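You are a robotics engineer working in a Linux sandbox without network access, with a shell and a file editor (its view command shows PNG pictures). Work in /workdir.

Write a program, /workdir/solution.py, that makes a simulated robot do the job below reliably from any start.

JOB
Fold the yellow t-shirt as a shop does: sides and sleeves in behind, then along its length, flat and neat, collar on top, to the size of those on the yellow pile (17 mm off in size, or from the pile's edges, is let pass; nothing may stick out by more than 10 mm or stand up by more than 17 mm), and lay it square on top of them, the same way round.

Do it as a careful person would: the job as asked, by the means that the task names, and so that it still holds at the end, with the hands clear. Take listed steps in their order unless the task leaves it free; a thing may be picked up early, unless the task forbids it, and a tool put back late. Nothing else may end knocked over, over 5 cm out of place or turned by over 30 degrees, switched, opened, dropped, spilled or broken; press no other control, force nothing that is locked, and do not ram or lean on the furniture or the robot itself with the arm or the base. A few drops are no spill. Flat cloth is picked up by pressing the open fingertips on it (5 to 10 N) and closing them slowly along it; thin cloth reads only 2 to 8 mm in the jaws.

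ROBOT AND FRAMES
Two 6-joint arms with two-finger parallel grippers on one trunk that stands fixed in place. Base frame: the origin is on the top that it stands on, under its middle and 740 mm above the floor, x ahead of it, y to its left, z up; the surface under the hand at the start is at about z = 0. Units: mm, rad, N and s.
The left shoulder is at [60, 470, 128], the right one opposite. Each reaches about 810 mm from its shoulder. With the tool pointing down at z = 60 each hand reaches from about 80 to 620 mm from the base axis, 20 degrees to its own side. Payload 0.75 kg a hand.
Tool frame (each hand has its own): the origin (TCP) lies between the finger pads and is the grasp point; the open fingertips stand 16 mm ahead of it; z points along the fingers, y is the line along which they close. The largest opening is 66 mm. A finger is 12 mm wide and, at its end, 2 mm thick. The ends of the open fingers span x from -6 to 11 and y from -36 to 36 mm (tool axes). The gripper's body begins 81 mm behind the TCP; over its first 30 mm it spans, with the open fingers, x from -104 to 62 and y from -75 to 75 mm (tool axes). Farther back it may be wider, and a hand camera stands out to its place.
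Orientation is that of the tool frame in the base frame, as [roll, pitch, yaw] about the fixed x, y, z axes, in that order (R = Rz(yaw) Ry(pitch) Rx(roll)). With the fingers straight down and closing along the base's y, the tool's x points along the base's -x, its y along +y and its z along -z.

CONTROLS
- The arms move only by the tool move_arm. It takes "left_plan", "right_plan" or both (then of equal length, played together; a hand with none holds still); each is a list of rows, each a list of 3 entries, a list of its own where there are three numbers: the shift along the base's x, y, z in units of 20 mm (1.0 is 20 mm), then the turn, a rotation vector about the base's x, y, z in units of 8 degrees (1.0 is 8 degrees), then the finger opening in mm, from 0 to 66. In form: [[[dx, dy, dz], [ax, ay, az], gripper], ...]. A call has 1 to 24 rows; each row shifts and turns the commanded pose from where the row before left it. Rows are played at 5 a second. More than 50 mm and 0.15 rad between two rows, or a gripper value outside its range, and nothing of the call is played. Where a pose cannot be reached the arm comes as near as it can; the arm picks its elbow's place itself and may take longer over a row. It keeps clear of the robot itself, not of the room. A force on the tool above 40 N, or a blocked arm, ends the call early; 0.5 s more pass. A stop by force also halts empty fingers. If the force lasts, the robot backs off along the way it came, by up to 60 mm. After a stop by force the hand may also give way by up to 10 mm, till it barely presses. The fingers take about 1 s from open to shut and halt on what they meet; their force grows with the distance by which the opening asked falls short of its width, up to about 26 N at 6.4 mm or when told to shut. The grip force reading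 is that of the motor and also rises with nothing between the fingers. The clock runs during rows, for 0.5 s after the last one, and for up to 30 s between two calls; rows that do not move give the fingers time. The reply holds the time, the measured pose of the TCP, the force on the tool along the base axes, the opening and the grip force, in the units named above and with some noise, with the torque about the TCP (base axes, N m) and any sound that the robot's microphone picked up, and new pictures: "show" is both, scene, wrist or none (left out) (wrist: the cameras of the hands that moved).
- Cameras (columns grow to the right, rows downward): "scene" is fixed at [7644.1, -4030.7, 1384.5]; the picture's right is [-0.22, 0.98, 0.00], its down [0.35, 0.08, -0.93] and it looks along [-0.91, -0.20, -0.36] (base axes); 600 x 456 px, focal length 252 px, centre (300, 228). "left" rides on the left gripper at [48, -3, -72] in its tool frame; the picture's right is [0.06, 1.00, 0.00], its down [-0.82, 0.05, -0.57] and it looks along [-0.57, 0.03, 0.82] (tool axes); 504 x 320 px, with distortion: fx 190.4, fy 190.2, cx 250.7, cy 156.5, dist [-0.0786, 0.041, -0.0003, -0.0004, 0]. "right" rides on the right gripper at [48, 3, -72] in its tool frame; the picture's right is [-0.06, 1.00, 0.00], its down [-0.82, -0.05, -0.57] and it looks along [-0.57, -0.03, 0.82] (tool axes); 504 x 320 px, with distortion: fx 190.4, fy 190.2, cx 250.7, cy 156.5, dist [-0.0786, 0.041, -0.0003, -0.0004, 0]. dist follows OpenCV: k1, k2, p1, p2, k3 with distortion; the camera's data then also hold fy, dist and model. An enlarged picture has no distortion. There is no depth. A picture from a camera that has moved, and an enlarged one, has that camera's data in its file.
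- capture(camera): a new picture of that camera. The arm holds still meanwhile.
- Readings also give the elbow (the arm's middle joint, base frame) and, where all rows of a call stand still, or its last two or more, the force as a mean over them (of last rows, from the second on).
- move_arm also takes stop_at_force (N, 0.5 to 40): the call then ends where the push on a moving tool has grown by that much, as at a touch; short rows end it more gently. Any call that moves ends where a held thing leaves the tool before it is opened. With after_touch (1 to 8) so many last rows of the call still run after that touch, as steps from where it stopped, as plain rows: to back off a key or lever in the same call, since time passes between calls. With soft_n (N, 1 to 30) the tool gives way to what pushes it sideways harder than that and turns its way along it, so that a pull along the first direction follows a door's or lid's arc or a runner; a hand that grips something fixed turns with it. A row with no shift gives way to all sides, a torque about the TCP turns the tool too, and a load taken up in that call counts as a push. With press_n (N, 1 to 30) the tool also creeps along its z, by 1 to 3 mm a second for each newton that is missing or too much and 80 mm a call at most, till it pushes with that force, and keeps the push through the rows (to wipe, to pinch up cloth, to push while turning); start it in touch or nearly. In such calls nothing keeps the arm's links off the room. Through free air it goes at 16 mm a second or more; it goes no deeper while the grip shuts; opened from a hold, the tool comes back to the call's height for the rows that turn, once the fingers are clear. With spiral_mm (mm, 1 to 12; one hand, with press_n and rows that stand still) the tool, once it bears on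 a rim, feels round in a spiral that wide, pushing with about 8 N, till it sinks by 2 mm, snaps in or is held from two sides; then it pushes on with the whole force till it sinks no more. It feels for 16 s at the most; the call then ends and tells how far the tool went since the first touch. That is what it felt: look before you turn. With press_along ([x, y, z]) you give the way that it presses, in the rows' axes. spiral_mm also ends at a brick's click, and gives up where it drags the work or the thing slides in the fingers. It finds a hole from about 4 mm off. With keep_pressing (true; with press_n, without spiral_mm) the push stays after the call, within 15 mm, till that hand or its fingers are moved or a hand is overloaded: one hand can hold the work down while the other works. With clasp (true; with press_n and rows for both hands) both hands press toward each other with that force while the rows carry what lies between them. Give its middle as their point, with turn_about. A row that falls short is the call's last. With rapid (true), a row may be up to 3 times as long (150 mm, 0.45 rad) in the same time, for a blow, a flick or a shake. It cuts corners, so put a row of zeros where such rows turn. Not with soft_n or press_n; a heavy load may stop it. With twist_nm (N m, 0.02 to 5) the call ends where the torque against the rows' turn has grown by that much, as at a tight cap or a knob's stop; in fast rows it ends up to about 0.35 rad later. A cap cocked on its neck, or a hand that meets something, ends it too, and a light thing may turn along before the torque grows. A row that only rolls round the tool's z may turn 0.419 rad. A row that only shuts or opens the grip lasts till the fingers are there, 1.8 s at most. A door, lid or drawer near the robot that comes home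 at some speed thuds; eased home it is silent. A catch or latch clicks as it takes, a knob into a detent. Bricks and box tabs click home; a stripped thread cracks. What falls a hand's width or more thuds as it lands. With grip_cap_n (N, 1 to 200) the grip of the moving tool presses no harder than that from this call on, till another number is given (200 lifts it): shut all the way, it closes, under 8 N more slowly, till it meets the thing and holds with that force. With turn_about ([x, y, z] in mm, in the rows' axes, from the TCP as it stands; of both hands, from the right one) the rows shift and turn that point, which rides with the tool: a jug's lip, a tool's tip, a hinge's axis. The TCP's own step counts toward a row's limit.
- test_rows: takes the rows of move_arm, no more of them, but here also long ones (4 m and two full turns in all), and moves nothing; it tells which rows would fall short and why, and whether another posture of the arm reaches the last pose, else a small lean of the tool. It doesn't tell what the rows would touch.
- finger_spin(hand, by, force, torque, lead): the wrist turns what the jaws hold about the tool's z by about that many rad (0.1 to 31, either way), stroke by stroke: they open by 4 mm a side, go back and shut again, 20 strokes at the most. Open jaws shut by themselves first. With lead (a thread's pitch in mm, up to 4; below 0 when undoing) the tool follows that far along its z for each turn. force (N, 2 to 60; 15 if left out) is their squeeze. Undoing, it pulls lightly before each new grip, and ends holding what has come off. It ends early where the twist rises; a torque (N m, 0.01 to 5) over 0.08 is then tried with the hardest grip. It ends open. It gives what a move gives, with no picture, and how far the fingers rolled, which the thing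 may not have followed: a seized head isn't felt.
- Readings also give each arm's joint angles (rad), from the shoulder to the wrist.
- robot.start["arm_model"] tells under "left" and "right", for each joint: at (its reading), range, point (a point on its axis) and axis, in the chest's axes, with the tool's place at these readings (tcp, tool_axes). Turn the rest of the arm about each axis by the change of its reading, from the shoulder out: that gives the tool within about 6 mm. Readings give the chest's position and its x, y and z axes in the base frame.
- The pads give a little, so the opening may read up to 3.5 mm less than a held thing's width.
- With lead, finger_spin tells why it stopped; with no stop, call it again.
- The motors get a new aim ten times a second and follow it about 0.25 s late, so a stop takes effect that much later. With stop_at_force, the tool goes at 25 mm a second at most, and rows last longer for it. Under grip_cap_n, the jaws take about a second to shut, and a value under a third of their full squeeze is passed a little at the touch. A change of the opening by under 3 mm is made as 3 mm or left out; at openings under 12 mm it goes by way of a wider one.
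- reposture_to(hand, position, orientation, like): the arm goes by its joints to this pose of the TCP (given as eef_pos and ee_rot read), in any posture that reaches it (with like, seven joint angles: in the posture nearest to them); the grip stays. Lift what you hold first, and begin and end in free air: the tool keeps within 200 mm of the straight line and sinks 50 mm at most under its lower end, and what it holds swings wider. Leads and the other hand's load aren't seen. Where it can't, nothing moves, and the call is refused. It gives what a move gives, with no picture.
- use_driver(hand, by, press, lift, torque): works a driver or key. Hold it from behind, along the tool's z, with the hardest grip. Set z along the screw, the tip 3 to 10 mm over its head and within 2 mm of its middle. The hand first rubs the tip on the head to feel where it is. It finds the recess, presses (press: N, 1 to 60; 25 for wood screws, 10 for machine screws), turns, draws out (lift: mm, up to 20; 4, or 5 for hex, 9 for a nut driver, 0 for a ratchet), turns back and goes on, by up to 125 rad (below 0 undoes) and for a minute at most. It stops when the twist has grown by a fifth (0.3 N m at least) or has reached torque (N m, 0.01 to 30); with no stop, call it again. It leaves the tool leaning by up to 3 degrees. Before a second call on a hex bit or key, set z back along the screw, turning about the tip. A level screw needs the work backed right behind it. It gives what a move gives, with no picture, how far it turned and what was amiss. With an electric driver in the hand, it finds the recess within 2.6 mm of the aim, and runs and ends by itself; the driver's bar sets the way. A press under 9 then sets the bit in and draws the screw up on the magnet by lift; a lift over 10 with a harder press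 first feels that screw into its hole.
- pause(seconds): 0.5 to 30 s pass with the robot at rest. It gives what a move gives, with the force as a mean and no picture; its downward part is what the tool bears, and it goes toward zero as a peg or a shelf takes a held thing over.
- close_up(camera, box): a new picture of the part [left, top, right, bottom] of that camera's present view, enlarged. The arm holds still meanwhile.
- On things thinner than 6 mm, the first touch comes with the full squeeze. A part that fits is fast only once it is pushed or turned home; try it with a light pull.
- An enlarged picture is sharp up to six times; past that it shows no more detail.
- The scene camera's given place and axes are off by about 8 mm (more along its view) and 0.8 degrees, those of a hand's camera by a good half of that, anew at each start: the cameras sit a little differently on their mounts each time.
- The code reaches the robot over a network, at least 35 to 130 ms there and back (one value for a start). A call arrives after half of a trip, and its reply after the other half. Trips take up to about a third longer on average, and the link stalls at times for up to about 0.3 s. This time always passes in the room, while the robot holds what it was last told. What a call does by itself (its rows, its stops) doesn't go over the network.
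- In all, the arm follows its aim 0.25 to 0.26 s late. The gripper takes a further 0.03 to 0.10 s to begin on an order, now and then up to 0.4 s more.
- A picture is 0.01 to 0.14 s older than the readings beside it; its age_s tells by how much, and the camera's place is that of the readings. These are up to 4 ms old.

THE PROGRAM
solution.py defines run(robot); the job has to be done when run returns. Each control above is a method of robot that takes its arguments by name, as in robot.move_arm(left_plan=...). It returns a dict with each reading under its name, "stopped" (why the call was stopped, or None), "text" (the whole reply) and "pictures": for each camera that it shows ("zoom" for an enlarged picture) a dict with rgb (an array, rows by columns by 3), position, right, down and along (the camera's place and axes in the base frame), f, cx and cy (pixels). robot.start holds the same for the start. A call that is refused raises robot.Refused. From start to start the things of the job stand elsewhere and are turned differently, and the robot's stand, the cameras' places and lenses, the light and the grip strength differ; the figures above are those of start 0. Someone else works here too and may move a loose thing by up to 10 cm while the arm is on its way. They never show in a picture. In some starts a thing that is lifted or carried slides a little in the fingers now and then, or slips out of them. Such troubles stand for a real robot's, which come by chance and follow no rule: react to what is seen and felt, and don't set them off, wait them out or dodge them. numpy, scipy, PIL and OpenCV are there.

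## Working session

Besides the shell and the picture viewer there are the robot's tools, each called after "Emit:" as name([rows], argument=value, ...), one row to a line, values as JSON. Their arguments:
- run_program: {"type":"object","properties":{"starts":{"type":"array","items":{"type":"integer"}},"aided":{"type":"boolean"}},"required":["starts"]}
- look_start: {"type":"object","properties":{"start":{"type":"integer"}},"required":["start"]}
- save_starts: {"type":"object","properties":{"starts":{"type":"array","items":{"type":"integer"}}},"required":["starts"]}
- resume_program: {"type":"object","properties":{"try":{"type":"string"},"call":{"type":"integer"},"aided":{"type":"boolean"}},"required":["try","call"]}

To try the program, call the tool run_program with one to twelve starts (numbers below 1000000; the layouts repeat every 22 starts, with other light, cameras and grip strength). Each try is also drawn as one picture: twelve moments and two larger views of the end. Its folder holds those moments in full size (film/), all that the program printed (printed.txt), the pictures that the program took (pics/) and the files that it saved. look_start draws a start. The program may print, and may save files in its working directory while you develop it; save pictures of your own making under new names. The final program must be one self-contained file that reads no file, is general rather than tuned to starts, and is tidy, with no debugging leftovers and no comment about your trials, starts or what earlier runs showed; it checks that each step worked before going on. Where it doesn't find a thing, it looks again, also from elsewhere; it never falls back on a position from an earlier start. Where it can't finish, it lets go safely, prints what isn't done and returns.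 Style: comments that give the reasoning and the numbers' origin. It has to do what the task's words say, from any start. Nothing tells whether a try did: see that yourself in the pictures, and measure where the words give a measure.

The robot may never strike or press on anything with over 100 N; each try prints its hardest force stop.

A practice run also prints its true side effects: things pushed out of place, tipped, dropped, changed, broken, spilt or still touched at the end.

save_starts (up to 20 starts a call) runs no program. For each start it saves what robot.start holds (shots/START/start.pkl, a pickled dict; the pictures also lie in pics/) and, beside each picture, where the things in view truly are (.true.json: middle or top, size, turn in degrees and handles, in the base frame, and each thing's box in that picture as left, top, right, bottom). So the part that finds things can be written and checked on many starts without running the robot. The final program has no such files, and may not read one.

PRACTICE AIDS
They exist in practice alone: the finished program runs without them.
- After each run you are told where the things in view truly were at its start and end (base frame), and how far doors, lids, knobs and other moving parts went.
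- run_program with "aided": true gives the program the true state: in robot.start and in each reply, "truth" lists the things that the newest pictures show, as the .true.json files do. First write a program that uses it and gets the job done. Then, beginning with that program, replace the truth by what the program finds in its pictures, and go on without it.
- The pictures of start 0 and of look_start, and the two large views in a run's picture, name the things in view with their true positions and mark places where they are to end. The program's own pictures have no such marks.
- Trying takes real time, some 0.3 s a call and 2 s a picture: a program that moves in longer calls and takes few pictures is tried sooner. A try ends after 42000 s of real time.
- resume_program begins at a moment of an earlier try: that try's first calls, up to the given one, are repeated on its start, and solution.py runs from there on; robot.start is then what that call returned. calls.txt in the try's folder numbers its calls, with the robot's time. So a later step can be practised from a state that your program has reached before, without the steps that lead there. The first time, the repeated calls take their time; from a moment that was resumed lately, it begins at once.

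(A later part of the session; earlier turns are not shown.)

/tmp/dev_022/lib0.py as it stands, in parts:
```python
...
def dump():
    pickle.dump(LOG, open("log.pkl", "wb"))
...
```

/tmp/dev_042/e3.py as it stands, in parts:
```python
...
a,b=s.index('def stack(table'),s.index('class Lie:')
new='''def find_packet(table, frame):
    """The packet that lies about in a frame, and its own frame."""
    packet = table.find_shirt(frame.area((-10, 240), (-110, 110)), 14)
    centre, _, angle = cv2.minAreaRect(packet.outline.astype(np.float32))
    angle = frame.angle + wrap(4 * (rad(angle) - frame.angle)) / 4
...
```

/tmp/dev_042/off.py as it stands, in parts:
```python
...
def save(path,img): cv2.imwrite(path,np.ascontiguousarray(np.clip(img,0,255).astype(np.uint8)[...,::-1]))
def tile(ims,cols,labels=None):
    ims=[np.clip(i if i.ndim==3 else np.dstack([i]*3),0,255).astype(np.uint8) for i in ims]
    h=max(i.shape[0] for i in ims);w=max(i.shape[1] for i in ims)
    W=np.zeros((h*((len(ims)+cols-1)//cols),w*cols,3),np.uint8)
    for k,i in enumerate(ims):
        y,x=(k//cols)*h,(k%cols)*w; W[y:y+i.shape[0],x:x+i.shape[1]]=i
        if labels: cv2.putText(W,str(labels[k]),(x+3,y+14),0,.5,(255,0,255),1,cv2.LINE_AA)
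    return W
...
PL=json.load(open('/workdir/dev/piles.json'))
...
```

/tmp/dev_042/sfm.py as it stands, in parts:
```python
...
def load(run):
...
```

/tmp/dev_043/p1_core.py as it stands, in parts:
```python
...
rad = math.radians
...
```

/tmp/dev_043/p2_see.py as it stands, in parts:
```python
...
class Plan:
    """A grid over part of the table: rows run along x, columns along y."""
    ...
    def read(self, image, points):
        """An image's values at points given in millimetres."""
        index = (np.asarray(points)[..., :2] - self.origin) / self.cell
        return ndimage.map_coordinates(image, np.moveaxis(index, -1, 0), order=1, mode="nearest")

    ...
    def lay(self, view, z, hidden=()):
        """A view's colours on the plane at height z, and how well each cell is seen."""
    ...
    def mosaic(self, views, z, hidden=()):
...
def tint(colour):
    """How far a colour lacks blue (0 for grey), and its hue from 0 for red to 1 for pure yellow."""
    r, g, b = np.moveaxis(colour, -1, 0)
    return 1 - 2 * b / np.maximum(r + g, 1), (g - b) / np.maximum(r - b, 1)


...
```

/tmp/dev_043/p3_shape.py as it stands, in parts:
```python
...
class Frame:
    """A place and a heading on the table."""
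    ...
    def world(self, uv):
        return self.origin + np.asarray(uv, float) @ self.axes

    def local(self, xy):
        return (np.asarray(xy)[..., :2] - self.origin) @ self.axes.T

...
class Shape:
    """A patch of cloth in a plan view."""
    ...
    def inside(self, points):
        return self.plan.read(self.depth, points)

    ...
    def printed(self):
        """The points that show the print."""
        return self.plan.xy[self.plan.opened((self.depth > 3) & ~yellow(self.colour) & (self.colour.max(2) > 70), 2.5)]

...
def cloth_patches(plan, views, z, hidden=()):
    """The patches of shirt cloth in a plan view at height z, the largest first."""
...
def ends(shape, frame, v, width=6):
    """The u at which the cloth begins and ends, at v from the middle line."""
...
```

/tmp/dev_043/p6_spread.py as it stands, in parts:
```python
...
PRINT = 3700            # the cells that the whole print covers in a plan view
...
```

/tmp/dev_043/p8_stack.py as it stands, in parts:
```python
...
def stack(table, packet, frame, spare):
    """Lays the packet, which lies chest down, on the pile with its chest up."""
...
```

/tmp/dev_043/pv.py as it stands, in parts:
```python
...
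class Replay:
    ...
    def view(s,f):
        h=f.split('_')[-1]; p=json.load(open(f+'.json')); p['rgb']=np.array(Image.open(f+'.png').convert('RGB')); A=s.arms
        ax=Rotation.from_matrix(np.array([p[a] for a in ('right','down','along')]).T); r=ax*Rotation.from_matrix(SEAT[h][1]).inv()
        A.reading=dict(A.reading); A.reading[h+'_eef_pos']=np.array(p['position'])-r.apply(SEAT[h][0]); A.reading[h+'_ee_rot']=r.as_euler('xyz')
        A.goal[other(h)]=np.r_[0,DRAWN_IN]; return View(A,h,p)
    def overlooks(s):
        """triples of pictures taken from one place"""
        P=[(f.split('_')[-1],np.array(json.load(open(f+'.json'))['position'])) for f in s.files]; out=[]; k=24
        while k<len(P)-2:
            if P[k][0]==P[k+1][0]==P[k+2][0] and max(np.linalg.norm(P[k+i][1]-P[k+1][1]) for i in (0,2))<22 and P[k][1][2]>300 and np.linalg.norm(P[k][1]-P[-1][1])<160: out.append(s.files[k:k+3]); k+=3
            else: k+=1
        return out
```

```bash
cd /workdir/dev; cat p3_shape.py; sed -n 1,110p p2_see.py; sed -n 126,196p p4_table.py; ls /tmp/cal_* | wc -l; ls -d ../runs/04* | tr '\n' ' '; nproc
```

```text
# ---------------------------------------------------------------------------
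# The shirt's outline.  In the shirt's own frame u runs from the collar's two
# tips towards the hem and v across, from the middle line.
# ---------------------------------------------------------------------------
LENGTH, WIDTH = 430., 300.      # of the spread shirt's body, measured in plan views
# Half of the yoke's outline as (u, v): the back of the neck, the collar's tip and the sloping shoulder.
HALF_YOKE = np.array([(12.5, 0), (12.3, 8), (11.6, 16), (10.3, 24), (8.3, 32), (5.6, 40), (2.8, 47), (1.5, 52),
                      (5, 57), (9, 63), (13, 71), (17, 79), (21, 87), (26, 97), (31, 108)])
YOKE = np.vstack([HALF_YOKE, HALF_YOKE[1:] * [1, -1]])
# The hem, seen from its own middle, and the two sides as far as a hand's length up from it.
HEM = np.array([(0, v) for v in range(-135, 136, 18)]
               + [(u, sign * WIDTH / 2) for u in range(12, 160, 21) for sign in (1, -1)])
HALF_SHIRT = np.array([(2, 52), (25, 100), (48, 150), (95, 222), (170, 185), (255, 150), (345, 150), (LENGTH, 150)])
STATIONS = np.arange(35., LENGTH - 10, 10)    # the u at which the sides are measured


class Frame:
    """A place and a heading on the table."""

    def __init__(self, origin, angle):
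        self.origin, self.angle = np.asarray(origin, float), float(angle)
        self.axes = np.array([towards(angle), towards(angle + math.pi / 2)])

    def world(self, uv):
        return self.origin + np.asarray(uv, float) @ self.axes

    def local(self, xy):
        return (np.asarray(xy)[..., :2] - self.origin) @ self.axes.T

    def area(self, u, v, count=(11, 9)):
        """A grid of points over the rectangle with these ranges."""
        return self.world(list(itertools.product(np.linspace(*u, count[0]), np.linspace(*v, count[1]))))

    def shirt_spots(self, half=160., sleeves=True):
        """Points over a shirt that lies in this frame."""
        return np.vstack([self.area((-10, 440), (-half, half))] + [self.area((40, 190), (-225, 225), (8, 2))] * sleeves)


def fit(misses, start):
    """The figures, all in about millimetres, that make the misses least; a few wide ones count for little."""
    steps = np.eye(len(start)) / 2
    return optimize.least_squares(misses, start, lambda x: np.array([misses(x + e) - misses(x - e) for e in steps]).T,
                                  loss="cauchy", f_scale=1.5, max_nfev=20).x


class Shape:
    """A patch of cloth in a plan view."""

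    def __init__(self, plan, colour, mask):
        self.plan, self.colour = plan, colour
        self.depth = cv2.GaussianBlur(plan.depth(mask), (0, 0), 0.8)
        self.points = plan.xy[mask]
        self.area = len(self.points) * plan.cell ** 2
        outline = max(cv2.findContours(mask.astype(np.uint8), cv2.RETR_EXTERNAL, cv2.CHAIN_APPROX_NONE)[0], key=len)
        self.outline = plan.origin + plan.cell * outline[:, 0, ::-1]
        self.centre = self.points.mean(0)

    def inside(self, points):
        return self.plan.read(self.depth, points)

    def core(self, inset):
        """The points that lie that far inside the edge, or as far as a narrow patch allows."""
        return self.plan.xy[self.depth > min(inset, 0.7 * self.depth.max())]

    def printed(self):
        """The points that show the print."""
        return self.plan.xy[self.plan.opened((self.depth > 3) & ~yellow(self.colour) & (self.colour.max(2) > 70), 2.5)]

    def match(self, end, most=8.):
        """The frame that puts one of the shirt's ends on this outline, and the mean miss, each counted up to `most`."""
        trunk = np.mgrid[45:151:35, -60:61:40].reshape(2, -1).T      # cloth has to follow the end

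        def misses(pose):
            frame = Frame(pose[:2], pose[2] / 100)
            return np.r_[self.inside(frame.world(end)), np.minimum(self.inside(frame.world(trunk)), 0) / 2]

        def cost(pose):
            return np.minimum(np.abs(misses(pose)), most).sum() / len(end)

        # Any point of the outline may be the end's middle; the chord across it gives the heading.
        points = self.outline[::2]
        reach = int(22 / self.plan.cell)
        chords = np.roll(points, reach, 0) - np.roll(points, -reach, 0)
        angles = np.arctan2(chords[:, 0], -chords[:, 1])
        ahead = np.c_[np.cos(angles), np.sin(angles)]
        flip = self.inside(points + 25 * ahead) < self.inside(points - 25 * ahead)
        angles, ahead[flip] = angles + math.pi * flip, -ahead[flip]
        starts = sorted(np.c_[points - end[0, 0] * ahead, 100 * angles], key=cost)[:6]
        best = min((fit(misses, start) for start in starts), key=cost)
        return Frame(best[:2], wrap(best[2] / 100)), cost(best)


def cloth_patches(plan, views, z, hidden=()):
    """The patches of shirt cloth in a plan view at height z, the largest first."""
    colour, seen = plan.mosaic(views, z, hidden)
    colour = cv2.GaussianBlur(colour, (0, 0), 0.6)
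    mask = plan.opened(yellow(colour) & seen, 3)
    # The print is not yellow: add its strokes, and fill what is enclosed.
    lettering = (plan.depth(mask) > -9) & seen & lettered(colour)
    mask = ndimage.binary_fill_holes(plan.closed(mask | lettering, 3))
    labels, count = ndimage.label(mask)
    sizes = np.bincount(labels.ravel(), minlength=count + 1)[1:] * plan.cell ** 2
    return [Shape(plan, colour, labels == k + 1) for k in np.argsort(-sizes) if sizes[k] > 8000]


def reaches(shape, frame, stations=STATIONS):
    """How far the cloth reaches out from the middle line at each station, for v > 0 and for v < 0."""
    u, v = frame.local(shape.outline).T
    near = np.abs(u - stations[:, None]) < 6
    return np.array([np.where(near, sign * v, 0).max(1) for sign in (1, -1)])


def ends(shape, frame, v, width=6):
    """The u at which the cloth begins and ends, at v from the middle line."""
    local = frame.local(shape.points)
    u = local[np.abs(local[:, 1] - v) < width, 0]
    if not len(u):
        raise Trouble("the shirt has lost its shape")
    return np.percentile(u, [0.5, 99.5])


def sides_of(frame):
    """The sign of v on each hand's side of the shirt."""
    left = 1 if frame.axes[1][1] > 0 else -1
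    return {"left": left, "right": -left}


# ---------------------------------------------------------------------------
# Seeing the table.  Hand pictures are laid onto a level plane, which gives a
# plan view in millimetres.
# ---------------------------------------------------------------------------
class Plan:
    """A grid over part of the table: rows run along x, columns along y."""

    def __init__(self, centre, half, cell):
        self.cell = cell
        self.origin = np.asarray(centre[:2], float) - half
        self.shape = tuple((2 * np.broadcast_to(half, 2) / cell).astype(int) + 1)
        self.xy = self.origin + cell * np.stack(np.mgrid[:self.shape[0], :self.shape[1]], -1)

    def read(self, image, points):
        """An image's values at points given in millimetres."""
        index = (np.asarray(points)[..., :2] - self.origin) / self.cell
        return ndimage.map_coordinates(image, np.moveaxis(index, -1, 0), order=1, mode="nearest")

    def depth(self, mask):
        """The distance from a mask's edge in millimetres, positive inside."""
        inner, outer = (cv2.distanceTransform(m.astype(np.uint8), cv2.DIST_L2, 5) for m in (mask, ~mask))
        return np.clip(np.where(mask, inner - .5, .5 - outer), -1e4, 1e4) * self.cell

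    def opened(self, mask, radius):
        """The mask without its parts that are too narrow for a disc."""
        return self.depth(self.depth(mask) > radius) > -radius

    def closed(self, mask, radius):
        return ~self.opened(~mask, radius)

    def lay(self, view, z, hidden=()):
        """A view's colours on the plane at height z, and how well each cell is seen."""
        points = np.dstack([self.xy, np.broadcast_to(z, self.shape)])
        pixels = view.project(points)
        colour = cv2.remap(view.rgb, pixels, None, cv2.INTER_CUBIC).astype(np.float32) * view.gain
        ray = view.camera()[0] - points
        far = np.linalg.norm(ray, axis=2)
        sharp = np.minimum(view.k[0, 0] / far * self.cell, 1)
        return colour, cv2.remap(view.usable(hidden), pixels, None, cv2.INTER_LINEAR) * (ray[..., 2] / far) ** 2 * sharp

    def mosaic(self, views, z, hidden=()):
        total, weight = np.zeros(self.shape + (3,)), np.zeros(self.shape)
        for view in views:
            colour, w = self.lay(view, z, hidden)
            w = w.astype(float) ** 8      # nearly a choice of the best view, but without seams
            total += colour * w[..., None]
            weight += w
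        return (total / np.maximum(weight, 1e-30)[..., None]).astype(np.float32), weight > 1e-14

    def carve(self, views, z):
        """The cells at height z that are cloth in every view that shows them, and how surely each is printed on."""
        points = np.dstack([self.xy, np.broadcast_to(z, self.shape)])
        solid, ink, count = np.ones(self.shape, bool), np.zeros(self.shape), np.zeros(self.shape)
        for view in views:
            pixels, ray = view.project(points), view.camera()[0] - points
            seen = cv2.remap(view.usable(), pixels, None, cv2.INTER_LINEAR) > 0.3
            seen &= ray[..., 2] > 0.7 * np.linalg.norm(ray, axis=2)
            layers = cv2.remap(cloth_in(view), pixels, None, cv2.INTER_LINEAR)
            solid &= ~seen | (layers[..., 0] > 0.5)
            ink += seen * layers[..., 1]
            count += seen
        solid = ndimage.binary_fill_holes(solid & (count > 0))
        return solid, solid * ink / np.maximum(count, 1)


def balance(views):
    """Sets each camera's gains so that the table top, the lightest wide grey in sight, reads 200 in each colour."""
    spots = np.stack(np.mgrid[-420:421:12, -420:421:12, 0:1], -1).reshape(-1, 3)
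    for hand in HANDS:
        own, colours = [view for view in views if view.hand == hand], []
        for view in own:
            pixels = view.project(spots)[None]
            seen = cv2.remap(view.usable(), pixels, None, cv2.INTER_NEAREST) > 0.9
            colours.append(cv2.remap(view.rgb, pixels, None, cv2.INTER_LINEAR)[seen])
        colours = np.vstack(colours).astype(float)
        colours = colours[colours.min(1) > 0.68 * colours.max(1)]
        bright = colours.sum(1)
        own[0].gain[:] = 200 / np.median(colours[bright > 0.85 * np.percentile(bright, 92)], axis=0)


def tint(colour):
    """How far a colour lacks blue (0 for grey), and its hue from 0 for red to 1 for pure yellow."""
    r, g, b = np.moveaxis(colour, -1, 0)
    return 1 - 2 * b / np.maximum(r + g, 1), (g - b) / np.maximum(r - b, 1)


def yellow(colour):
    """Shirt cloth has a strength of 0.45 to 0.7 at a hue of 0.75; bare wood about 0.35 at a hue of 0.6."""
    strength, hue = tint(colour)
    return (strength > 0.31 + 2.2 * np.maximum(0.74 - hue, 0)) & (hue < 1.05) & (colour[..., 0] > 25)


def lettered(colour):
    """The dull violet of the print's lettering."""
    r, g, b = np.moveaxis(colour, -1, 0)
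    return (b > 1.04 * g) & (r > 1.02 * g) & (b > 0.85 * r) & (g > 40) & (g < 175)


def cloth_in(view):
    """Two layers over a picture: 1 where it shows shirt cloth, and 1 where that cloth is printed on."""
    if view.layers is None:
        colour = cv2.GaussianBlur(view.rgb * view.gain, (0, 0), 0.7)
        plain, disc = yellow(colour), np.ones((3, 3), bool)
        plain = ndimage.binary_propagation(ndimage.binary_opening(plain, disc), mask=plain)
        cloth = ndimage.binary_fill_holes(ndimage.binary_closing(np.pad(plain, 1, "edge"), disc))[1:-1, 1:-1]
        view.layers = np.dstack([cloth, cloth & ~plain & (colour.max(2) > 60)]).astype(np.float32)
    return view.layers

    def look(self, spots, z, **options):
        arms = self.arms
        if min(arms.tip(h)[2] for h in HANDS) < 260 and arm_gap({h: arms.joints(h) for h in HANDS}) < 120:
            stand_back(arms, *HANDS)
        return self.lookouts.scan(spots, z, **options)

    def overlook(self):
        """Pictures from one place right over the pile, between which the hand tilts to take in all of it.

        Seen from there, the top shirt's edges hide those of the shirts under it, and by as much on each side.
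        """
        arms, middle, hand = self.arms, self.pile.origin, nearer(self.pile.origin)
        stand_back(arms, other(hand))
        options = []
        for height, yaw in itertools.product((340, 380, 430), np.radians(np.arange(0, 360, 15))):
            turns = [tool(yaw, rad(lean) * towards(yaw)) for lean in (6, -10, -26)]
            joints = np.array([inverse(hand, at(middle, height) - r @ CAMERA, r) for r in turns])
            options.append((height / 20 + np.abs(joints[0] - arms.joints(hand)).max(), joints))
        poses = easiest(options, lambda poses: sum(100 * overrun(q) + max(0, 25 - pole_gap(hand, q)) for q in poses))[0]
        views = []
        for q in poses:
            arms.travel({hand: np.clip(q, Q_MIN, Q_MAX)}, rest=1, grips={hand: OPEN})
            views.append(arms.view(hand))
        return views

    def sidelong(self):
        """Pictures of the pile from high above and from a step to either side, which together show its height."""
        arms, hand = self.arms, nearer(self.pile.origin)
        stand_back(arms, other(hand))
        views = self.look(self.pile.spots(20), self.pile.top, hands=[hand], rounds=1, enough=1)
        p, r = forward(hand, arms.joints(hand))[:2]
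        for place in (p + 70 * r[:, 1], p - 70 * r[:, 1]):
            q = inverse(hand, place, r)
            if not overrun(q) and pole_gap(hand, q) > 25 and arms.clear({hand: q}):
                arms.swing({hand: q}, rest=1)
                views += shoot(arms, hand)
        return views

    def find_pile(self, measure=False):
        """Looks at the pile from straight above, and again, then all round, if it isn't where it was."""
        for attempt in range(5):
            last, views = self.pile, self.sidelong() if measure else self.overlook()
            MORE("piles", views)  # DEV
            top = last.measure_top([view for view in views if view.dist.any()]) if measure else last.top
            self.pile = Pile(views, last.origin, 130, top)
            if self.pile.sure and np.linalg.norm(self.pile.origin - last.origin) < 35:
                return
            if not self.pile.sure and attempt:
                views = self.look(self.near, top, enough=0.7, zoom=1)
                self.pile = Pile(views, last.origin, 420 if measure else 150, top)
        raise Trouble("the yellow pile is not to be found")

    def find_shirt(self, spots, z):
        """The shirt as it lies now.  Where it reaches beyond the spots, or isn't among them, the look is widened."""
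        views, everywhere = [], self.plan.xy[::12, ::12][self.margin[::12, ::12] > 0]
        for _ in range(5):
            views += self.look(spots, z, rounds=3)
            plan = Plan((spots.max(0) + spots.min(0)) / 2, np.ptp(spots, axis=0) / 2 + 130, 1.5)
            patches = cloth_patches(plan, views, z, [self.pile.block()])
            if patches and patches[0].area > 12000:      # half of what the tightest heap covers
                shirt = patches[0]
                SEEN(self.arms, views, shirt, z)  # DEV
                if np.linalg.norm(shirt.outline[::10, None] - spots, axis=2).min(1).max() < 75:
                    return shirt
                spots = shirt.points[::len(shirt.points) // 150]
            elif spots is everywhere:
                break
            else:
                spots = everywhere
        raise Trouble("the shirt is not to be found on the table")

48
../runs/040_start419 ../runs/040_start420 ../runs/040_start421 ../runs/040_start422 ../runs/040_start423 ../runs/040_start425 ../runs/040_start426 ../runs/040_start435 ../runs/040_start444 ../runs/040_start457 ../runs/040_start479 ../runs/040_start501 ../runs/041_start506 ../runs/041_start507 ../runs/041_start508 ../runs/041_start509 ../runs/041_start510 ../runs/041_start511 ../runs/041_start512 ../runs/041_start513 ../runs/041_start514 ../runs/041_start515 ../runs/041_start516 ../runs/041_start517 ../runs/042_start518 ../runs/042_start519 ../runs/042_start520 ../runs/042_start521 ../runs/042_start522 ../runs/042_start523 ../runs/042_start524 ../runs/042_start525 ../runs/042_start526 ../runs/042_start527 ../runs/042_start528 ../runs/042_start545 ../runs/043_start551 ../runs/043_start552 ../runs/043_start553 ../runs/043_start554 ../runs/043_start555 ../runs/043_start556 ../runs/043_start557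 ../runs/043_start558 ../runs/043_start559 ../runs/043_start560 ../runs/043_start567 ../runs/043_start589 2
```

```bash
cd /workdir/dev; cat > t69.py <<'E'
# t69.py RUN...: caches the final lay's views of each try (true pile frame)
from pv import *
for run in sys.argv[1:]:
  for d in sorted(glob.glob(f'/workdir/runs/{run}_start*')):
    s=d.split('start')[-1]; out=f'/tmp/lay_{run}_{s}.pkl'
    if os.path.exists(out): continue
    try:
        R=Replay(d); q=PL[str(int(s)%22)][:3]; F=Frame(q[:2],rad(q[2])); vs=[R.view(f) for f in R.files[-3:]]
        sh=cloth_patches(Plan(F.origin,190,1.5),vs,72)[0]
        Q=Plan((0,0),(150,130),1.); Q.xy=F.world(Q.xy)
        pickle.dump(dict(outline=F.local(sh.outline),ink=F.local(sh.printed()),mosaic=Q.mosaic(vs,72)[0],lays=[Q.lay(v,72) for v in vs]),open(out,'wb'))
    except Exception as e: print(d,e)
E
export OMP_NUM_THREADS=1 OPENBLAS_NUM_THREADS=1; time (python3 t69.py 043 042 040 & python3 t69.py 041 039; wait); ls /tmp/lay_* | wc -l
```

```text
60
real	2m28.136s
user	2m30.055s
sys	0m8.251s
```

```bash
cd /workdir/dev; cmp ../solution.py /tmp/solution_043.py && echo same; cat > t70.py <<'E'
# side profiles of the cached lays
import glob,pickle,numpy as np
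np.set_printoptions(linewidth=220,suppress=True)
def reaches(o,st,w=6):
    u,v=o.T; near=np.abs(u-st[:,None])<w
    return np.array([np.where(near,s*v,0).max(1) for s in (1,-1)])
for f in sorted(glob.glob('/tmp/lay_04*.pkl')):
    D=pickle.load(open(f,'rb')); o=D['outline']
    if len(D['ink'])<500: print(f,'no ink'); continue
    ink=D['ink'].mean(0); lo,hi=o.min(0),o.max(0)
    st=np.arange(lo[0]+15,ink[0]+105,3.); r=reaches(o,st)
    out=[]
    for side in r:
        k=(st>lo[0]+20)&(st<ink[0]+40); p=np.polyfit(st[k],side[k],1)
        out.append((round(side.max()-np.median(side)),round((side-np.polyval(p,st)).max())))
    print(f[9:-4],(hi-lo).round(),out,'step',np.abs(r[:,3:]-r[:,:-3]).max().round())
E
python3 t70.py
```

```text
same
040_419 [229. 187.] [(1, 2), (6, 4)] step 6.0
040_420 [233. 187.] [(1, 1), (3, 2)] step 3.0
040_421 [230. 204.] [(2, 2), (13, 5)] step 6.0
040_422 [236. 200.] [(7, 4), (3, 3)] step 4.0
040_423 [240. 180.] [(2, 3), (2, 2)] step 3.0
040_425 [240. 195.] [(2, 2), (2, 1)] step 3.0
040_426 [240. 199.] [(2, 1), (2, 1)] step 3.0
040_435 [235. 200.] [(6, 3), (1, 2)] step 5.0
040_444 [222. 190.] [(5, 1), (3, 4)] step 2.0
040_457 [247. 201.] [(4, 6), (4, 2)] step 4.0
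040_479 [234. 198.] [(3, 2), (6, 2)] step 5.0
040_501 [242. 199.] [(3, 2), (13, 2)] step 43.0
041_506 [225. 194.] [(4, 2), (7, 2)] step 3.0
041_507 [245. 184.] [(4, 3), (1, 1)] step 3.0
041_508 [240. 193.] [(2, 1), (2, 1)] step 3.0
041_509 [228. 197.] [(4, 3), (5, 4)] step 5.0
041_510 [231. 186.] [(3, 1), (1, 1)] step 5.0
041_511 [237. 192.] [(7, 2), (4, 1)] step 4.0
041_512 [236. 196.] [(3, 1), (11, 4)] step 5.0
041_513 [240. 193.] [(2, 1), (4, 1)] step 5.0
041_514 [235. 194.] [(2, 1), (6, 4)] step 3.0
041_515 [235. 197.] [(1, 1), (3, 3)] step 3.0
041_516 [248. 190.] [(2, 2), (2, 1)] step 4.0
041_517 [231. 185.] [(2, 2), (5, 3)] step 3.0
042_518 [239. 194.] [(7, 2), (2, 2)] step 3.0
042_519 [239. 197.] [(4, 2), (3, 2)] step 11.0
042_520 [233. 192.] [(4, 2), (4, 1)] step 5.0
042_521 [224. 195.] [(7, 2), (4, 1)] step 2.0
042_522 [233. 200.] [(8, 2), (8, 3)] step 2.0
042_523 [232. 200.] [(4, 4), (2, 1)] step 3.0
042_524 [236. 194.] [(2, 2), (1, 2)] step 3.0
042_525 [228. 187.] [(2, 1), (2, 1)] step 2.0
042_526 [227. 193.] [(3, 3), (3, 4)] step 3.0
042_527 [223. 192.] [(5, 3), (6, 2)] step 4.0
042_528 [228. 193.] [(3, 1), (1, 1)] step 2.0
042_545 [234. 199.] [(3, 1), (8, 3)] step 7.0
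043_551 [240. 191.] [(4, 3), (2, 1)] step 3.0
043_552 [236. 191.] [(4, 4), (2, 2)] step 3.0
043_553 [225. 204.] [(4, 2), (9, 2)] step 4.0
043_554 [227. 197.] [(2, 1), (5, 3)] step 3.0
043_555 [235. 204.] [(7, 5), (3, 2)] step 6.0
043_556 [230. 185.] [(5, 3), (1, 1)] step 2.0
043_557 [226. 190.] [(1, 1), (3, 1)] step 2.0
043_558 [226. 199.] [(6, 3), (9, 6)] step 16.0
043_559 [223. 189.] [(7, 4), (2, 1)] step 3.0
043_560 [231. 192.] [(4, 2), (1, 2)] step 3.0
043_567 [231. 189.] [(6, 4), (6, 1)] step 3.0
043_589 [225. 192.] [(1, 1), (10, 0)] step 2.0
```

```bash
cd /workdir/dev; python3 - <<'E'
import pickle,numpy as np,cv2
ims=[]
for k in ('043_558','043_551','042_519'):
    D=pickle.load(open(f'/tmp/lay_{k}.pkl','rb'))
    im=np.ascontiguousarray(np.clip(D['mosaic'],0,255).astype(np.uint8)[::-1,::-1]); im=cv2.resize(im,None,fx=2,fy=2,interpolation=cv2.INTER_CUBIC)
    cv2.rectangle(im,(2*(130-94),2*(150-114)),(2*(130+94),2*(150+114)),(0,0,255),1)
    cv2.putText(im,k,(3,15),0,.5,(255,0,255)); ims.append(im)
cv2.imwrite('/tmp/c043.png',np.hstack(ims)[...,::-1])
D=pickle.load(open('/tmp/lay_043_558.pkl','rb')); u,v=D['outline'].T
print([(s,round(-v[np.abs(u-s)<2].min()),round(v[np.abs(u-s)<2].max())) for s in range(-100,101,6)])
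E
```

```text
[(-100, 88, 98), (-94, 88, 98), (-88, 87, 99), (-82, 87, 96), (-76, 87, 94), (-70, 87, 95), (-64, 86, 96), (-58, 87, 96), (-52, 87, 96), (-46, 87, 95), (-40, 88, 95), (-34, 88, 94), (-28, 89, 93), (-22, 89, 93), (-16, 90, 92), (-10, 90, 93), (-4, 91, 93), (2, 92, 93), (8, 91, 92), (14, 92, 92), (20, 93, 91), (26, 94, 91), (32, 95, 91), (38, 97, 91), (44, 99, 92), (50, 100, 91), (56, 99, 91), (62, 98, 90), (68, 98, 90), (74, 97, 90), (80, 82, 90), (86, 80, 89), (92, 78, 88), (98, 74, 87)]
```

View /tmp/c043.png

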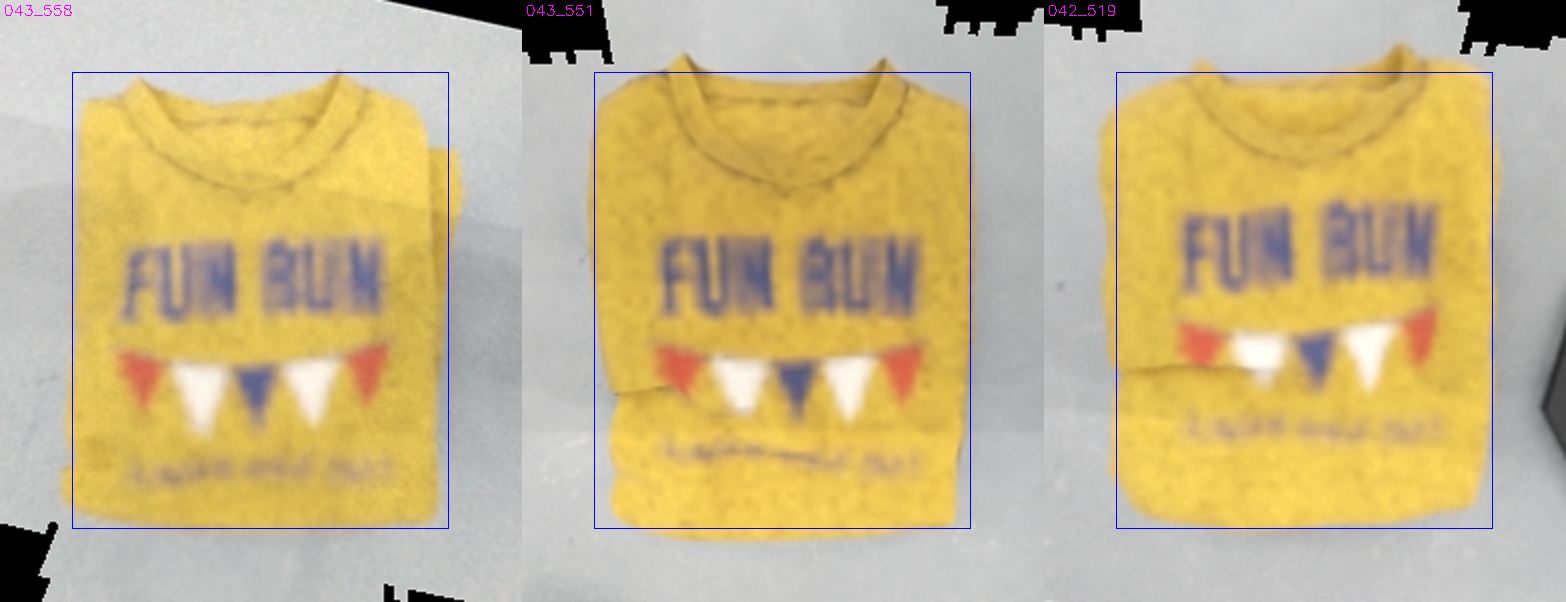

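```bash
cd /workdir/dev; export OMP_NUM_THREADS=1; cat > t71.py <<'E'
# t71.py RUN_start,...: the last N overlooks of the pile
from pv import *
ims=[];lab=[]
for rs in sys.argv[1].split(','):
    run,s=rs.split('_')
    R=Replay(f'/workdir/runs/{run}_start{s}'); q=PL[str(int(s)%22)][:3]; F=Frame(q[:2],rad(q[2]))
    for fs in R.overlooks():
        vs=[R.view(f) for f in fs]
        if not all(v.dist.any() for v in vs): continue
        n=fs[0].split('/')[-1].split('_')[0]
        try:
            sh=cloth_patches(Plan(F.origin,190,1.5),vs,72)[0]; l=F.local(sh.outline); lo,hi=l.min(0),l.max(0)
        except Exception as e: print(s,n,'??'); continue
        if hi[1]-lo[1]<178 and hi[0]-lo[0]<222: continue
        print(s,n,'u',lo[0].round(),hi[0].round(),'v',lo[1].round(),hi[1].round(),'size',(hi-lo).round(),F.local(sh.printed()).mean(0).round())
        Q=Plan((0,0),(150,125),.8); Q.xy=F.world(Q.xy); im=np.ascontiguousarray(np.clip(Q.mosaic(vs,72)[0],0,255).astype(np.uint8)[::-1,::-1])
        cv2.rectangle(im,(156-118,187-143),(156+118,187+143),(0,0,255),1); ims.append(im); lab.append(s+':'+n)
save('/tmp/a.png',tile(ims,int(sys.argv[2]),lab))
E
python3 t71.py 043_551,042_519,043_558 4
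```

```text
551 481 u -117.0 124.0 v -91.0 98.0 size [240. 189.] [-8.  0.]
551 493 u -119.0 120.0 v -95.0 96.0 size [240. 191.] [-10.  -5.]
519 443 u -115.0 126.0 v -92.0 106.0 size [241. 198.] [2. 2.]
519 455 u -114.0 125.0 v -96.0 102.0 size [239. 197.] [ 3. -3.]
558 365 u -114.0 111.0 v -100.0 100.0 size [225. 200.] [-14.   5.]
558 377 u -114.0 112.0 v -100.0 99.0 size [226. 199.] [-16.   2.]
```

View /tmp/a.png

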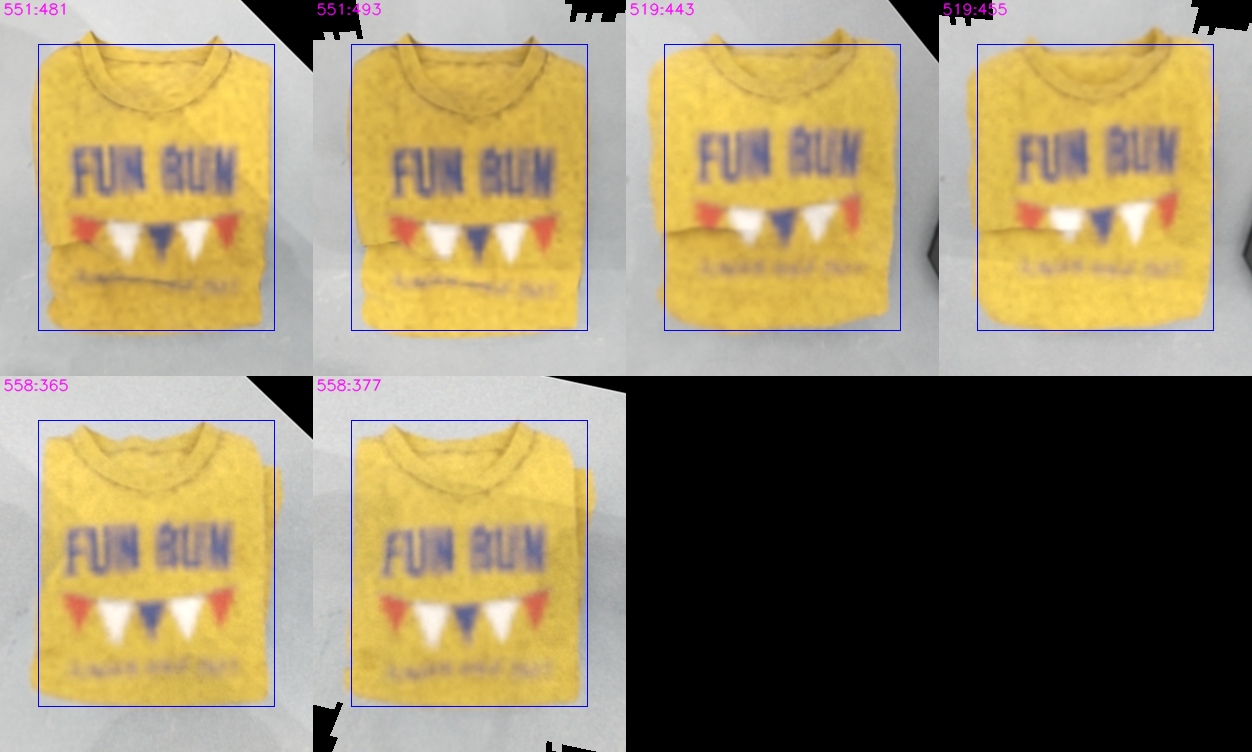

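```bash
cd /workdir/dev; cat off.py; cat > t72.py <<'E'
# caches plan colours and masks of the final lays (and of the first look after laying), as Lie makes them
from pv import *
for run in sys.argv[1:]:
  for d in sorted(glob.glob(f'/workdir/runs/{run}_start*')):
    s=d.split('start')[-1]
    R=Replay(d); q=PL[str(int(s)%22)][:3]; F=Frame(q[:2],rad(q[2]))
    for tag,fs in (('z',R.files[-3:]),('y',R.files[-6:-3])):
      try:
        vs=[R.view(f) for f in fs]; sh=cloth_patches(Plan(F.origin,190,1.5),vs,72)[0]
        pickle.dump(dict(q=q,colour=sh.colour,mask=sh.depth>0),open(f'/tmp/shp_{run}_{s}{tag}.pkl','wb'))
      except Exception as e: print(d,e)
E
export OMP_NUM_THREADS=1 OPENBLAS_NUM_THREADS=1; time (python3 t72.py 043 042 040 & python3 t72.py 041 039; wait); ls /tmp/shp_* | wc -l
```

```text
# offline helpers
import sys, os, glob, json
for f in ['p0_dev.py']+sorted(glob.glob('/workdir/dev/p[1-8]_*.py')):
    exec(compile(open(os.path.join('/workdir/dev',f)).read(),f,'exec'))
np.set_printoptions(suppress=True,linewidth=200,precision=2)
class FakeRobot:
    def __init__(s,start): s.start=start
def UNPACK(x):
    if isinstance(x,list): return [UNPACK(y) for y in x]
    if isinstance(x,dict):
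        if '__view__' in x:
            v=View.__new__(View); v.fellow=np.r_[0,DRAWN_IN]; v.unhidden=None; v.layers=None; v.gain=np.ones(3,np.float32); v.__dict__.update(x['__view__'])
            if v.rgb.ndim<3: v.rgb=np.ascontiguousarray(cv2.imdecode(v.rgb,1)[...,::-1])
            return v
        return {k:UNPACK(v) for k,v in x.items()}
    return x
def load(run):
    L,K=pickle.load(open(f'/workdir/runs/{run}/log.pkl','rb')); return L,UNPACK(K)
def save(path,img): cv2.imwrite(path,np.ascontiguousarray(np.clip(img,0,255).astype(np.uint8)[...,::-1]))
def tile(ims,cols,labels=None):
    ims=[np.clip(i if i.ndim==3 else np.dstack([i]*3),0,255).astype(np.uint8) for i in ims]
    h=max(i.shape[0] for i in ims);w=max(i.shape[1] for i in ims)
    W=np.zeros((h*((len(ims)+cols-1)//cols),w*cols,3),np.uint8)
    for k,i in enumerate(ims):
        y,x=(k//cols)*h,(k%cols)*w; W[y:y+i.shape[0],x:x+i.shape[1]]=i
        if labels: cv2.putText(W,str(labels[k]),(x+3,y+14),0,.5,(255,0,255),1,cv2.LINE_AA)
    return W
def grid(img,P,step=50):
    """plan image turned so that x is up and y is left, with a labelled grid"""
    im=np.ascontiguousarray(np.clip(img,0,255).astype(np.uint8)[::-1,::-1]); H,W=im.shape[:2]
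    x0,y0=P.origin; x1,y1=P.xy[-1,-1]
    for x in range(int(np.ceil(x0/step))*step,int(x1)+1,step):
        r=int(round((x1-x)/P.cell)); cv2.putText(im,str(x),(1,r-2),0,.35,(200,0,0),1,cv2.LINE_AA)
        for y in range(int(np.ceil(y0/step))*step,int(y1)+1,step):
            c=int(round((y1-y)/P.cell)); cv2.drawMarker(im,(c,r),(255,0,0),cv2.MARKER_CROSS,5)
    for y in range(int(np.ceil(y0/step))*step,int(y1)+1,step):
        cv2.putText(im,str(y),(int((y1-y)/P.cell)+2,H-3),0,.35,(200,0,0),1,cv2.LINE_AA)
    return im
def px(P,xy):
    x1,y1=P.xy[-1,-1]; return (int(round((y1-xy[1])/P.cell)),int(round((x1-xy[0])/P.cell)))
def marks(im,P,T):
    if not T: return im
    for k,c in enumerate(T['own_corners']+[T['neck']]):
        cv2.circle(im,px(P,c),3,(0,0,255),-1); cv2.putText(im,['h0','h1','s2','s3','n'][k],tuple(np.add(px(P,c),(4,-3)).tolist()),0,.4,(0,0,255),1,cv2.LINE_AA)
    return im
PL=json.load(open('/workdir/dev/piles.json'))
def layout(s):
    L,K=load(f'012_start{s}' if s<11 else f'013_start{s}')
    V=K['scan']+K['survey']; G={h:np.ones(3,np.float32) for h in HANDS}
    for v in V: v.gain=G[v.hand]
    balance(V); return L,K
def fake_table(s):
    q=PL[str(s)]; p=Pile.__new__(Pile); Frame.__init__(p,q[:2],rad(q[2])); p.top=62
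    T=Table.__new__(Table); T.plan=Plan((0,0),850,5.); T.pile=p
    T.margin,T.things=pickle.load(open(f'/tmp/table{s}.pkl','rb'))[:2]
    T.arms=Arms(FakeRobot(pickle.load(open(f'/workdir/shots/{s}/start.pkl','rb')))); T.arms.skyline=T.skyline; T.arms.side=-1 if s==17 else 1
    return T
/workdir/runs/039_start400 list index out of range
119
real	0m4.517s
user	0m6.709s
sys	0m0.542s
```

```bash
cd /workdir/dev; cat > t73.py <<'E'
from off import *
def shapes():
    for f in sorted(glob.glob('/tmp/shp_*.pkl')):
        D=pickle.load(open(f,'rb')); F=Frame(D['q'][:2],rad(D['q'][2])); sh=Shape(Plan(F.origin,190,1.5),D['colour'],D['mask'])
        if len(sh.printed())>PRINT/2: yield f[9:-4],F,sh
def furrow(sh,F):
    ink=F.local(sh.printed()).mean(0)
    grid=F.world(ink+np.stack(np.mgrid[-130:60:1.5,-110:110:1.5],-1))
    col=np.dstack([sh.plan.read(c,grid) for c in np.moveaxis(sh.colour,-1,0)])
    strength=tint(col)[0]; ins=sh.inside(grid)>3
    plain=ins&(strength>0.93*np.percentile(strength[ins],70))
    red=ndimage.uniform_filter1d(col[...,0],5,axis=1)
    dip=1-red/np.maximum(np.minimum(np.roll(red,3,0),np.roll(red,-3,0)),1)
    dip=np.where(plain,dip,0)
    line=ndimage.minimum_filter1d(ndimage.maximum_filter1d(dip,3,axis=0),11,axis=1)
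    return col,dip,line
if __name__=='__main__':
    res=[]
    for n,F,sh in shapes():
        col,dip,line=furrow(sh,F); k=np.unravel_index(line.argmax(),line.shape)
        res.append((line.max(),n,k,col,dip))
    res.sort(key=lambda r:-r[0])
    print([(r[1],round(float(r[0]),3),(r[2][0]*1.5-130).item(),(r[2][1]*1.5-110).item()) for r in res[:24]])
    ims=[];lab=[]
    for r in res[:12]:
        for im in (r[3],np.clip(r[4]*2500,0,255)): ims.append(cv2.resize(np.ascontiguousarray(im[::-1,::-1]).astype(np.float32),None,fx=1.7,fy=1.7)); lab.append(r[1])
    save('/tmp/a.png',tile(ims,6,lab))
E
python3 t73.py
```

```text
[('042_519y', 0.085, -37.0, 49.0), ('042_519z', 0.083, -38.5, 59.5), ('043_551z', 0.052, -37.0, 71.5), ('043_551y', 0.051, -40.0, 70.0), ('042_522y', 0.035, -38.5, -71.0), ('040_421y', 0.034, -61.0, 58.0), ('039_401y', 0.03, -44.5, -74.0), ('043_556y', 0.029, -43.0, -68.0), ('043_560y', 0.026, -47.5, -54.5), ('039_409y', 0.024, -55.0, 71.5), ('040_426y', 0.023, -41.5, 55.0), ('041_511z', 0.022, -92.5, 41.5), ('043_552y', 0.022, -44.5, -72.5), ('043_559y', 0.022, -88.0, 50.5), ('040_423z', 0.022, -41.5, -69.5), ('039_402y', 0.02, -43.0, -74.0), ('041_512y', 0.019, -46.0, -71.0), ('040_426z', 0.019, -85.0, 40.0), ('042_525y', 0.019, -49.0, -47.0), ('043_555y', 0.018, -13.0, -83.0), ('040_423y', 0.018, -46.0, -69.5), ('043_556z', 0.018, -88.0, 49.0), ('041_514y', 0.018, -40.0, -71.0), ('043_554y', 0.018, -64.0, 76.0)]
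```

View /tmp/a.png

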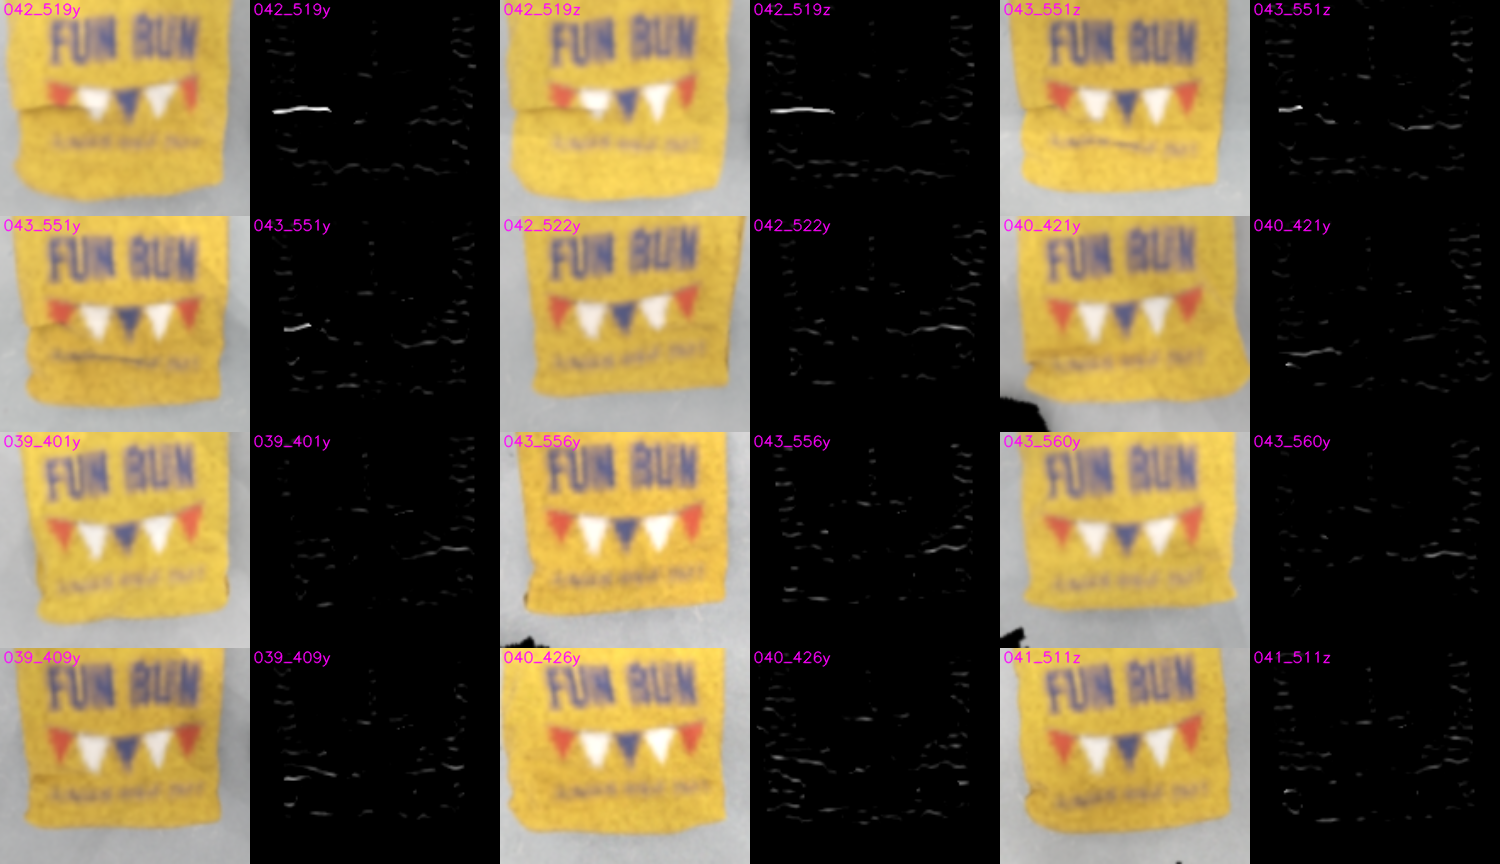

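```bash
cd /workdir/dev; cat > t74.py <<'E'
from t73 import *
res=[]
for n,F,sh in shapes():
    ink=F.local(sh.printed()).mean(0); lo=np.mean([ends(sh,F,v)[0] for v in range(-54,55,18)])
    c=reaches(sh,F,np.arange(lo+25,ink[0]+92,3)); old=np.abs(c[:,5:]-c[:,:-5]).max()
    r=reaches(sh,F,np.arange(ink[0]+70,ink[0]+125,1.5)); a,b,d=r[:,:-10],r[:,5:-5],r[:,10:]
    mid=np.median(c,axis=1)[:,None]
    step=np.where(d>mid-22,(a-b)-(b-d),0).max()
    res.append((step,n,old,sh,F))
res.sort(key=lambda r:-r[0]); print([(r[1],round(r[0]),round(r[2])) for r in res[:20]])
ims=[]
for r in res[:6]:
    sh,F=r[3:]; grid=F.world(np.stack(np.mgrid[-140:140:1,-125:125:1],-1)); ims.append(np.dstack([sh.plan.read(c,grid) for c in np.moveaxis(sh.colour,-1,0)])[::-1,::-1])
save('/tmp/a.png',tile(ims,6,[r[1] for r in res[:6]]))
E
python3 t74.py
```

```text
[('043_558z', 14, 5), ('043_558y', 12, 4), ('042_545z', 7, 8), ('040_419y', 6, 10), ('040_419z', 5, 8), ('041_512y', 5, 8), ('042_545y', 5, 8), ('040_421y', 5, 7), ('043_555z', 5, 5), ('040_422y', 4, 8), ('042_519y', 4, 6), ('042_519z', 3, 4), ('041_510z', 3, 3), ('041_510y', 3, 4), ('039_416y', 3, 3), ('041_512z', 3, 8), ('042_522z', 3, 4), ('041_516z', 3, 4), ('043_553z', 3, 5), ('040_479z', 3, 4)]
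```

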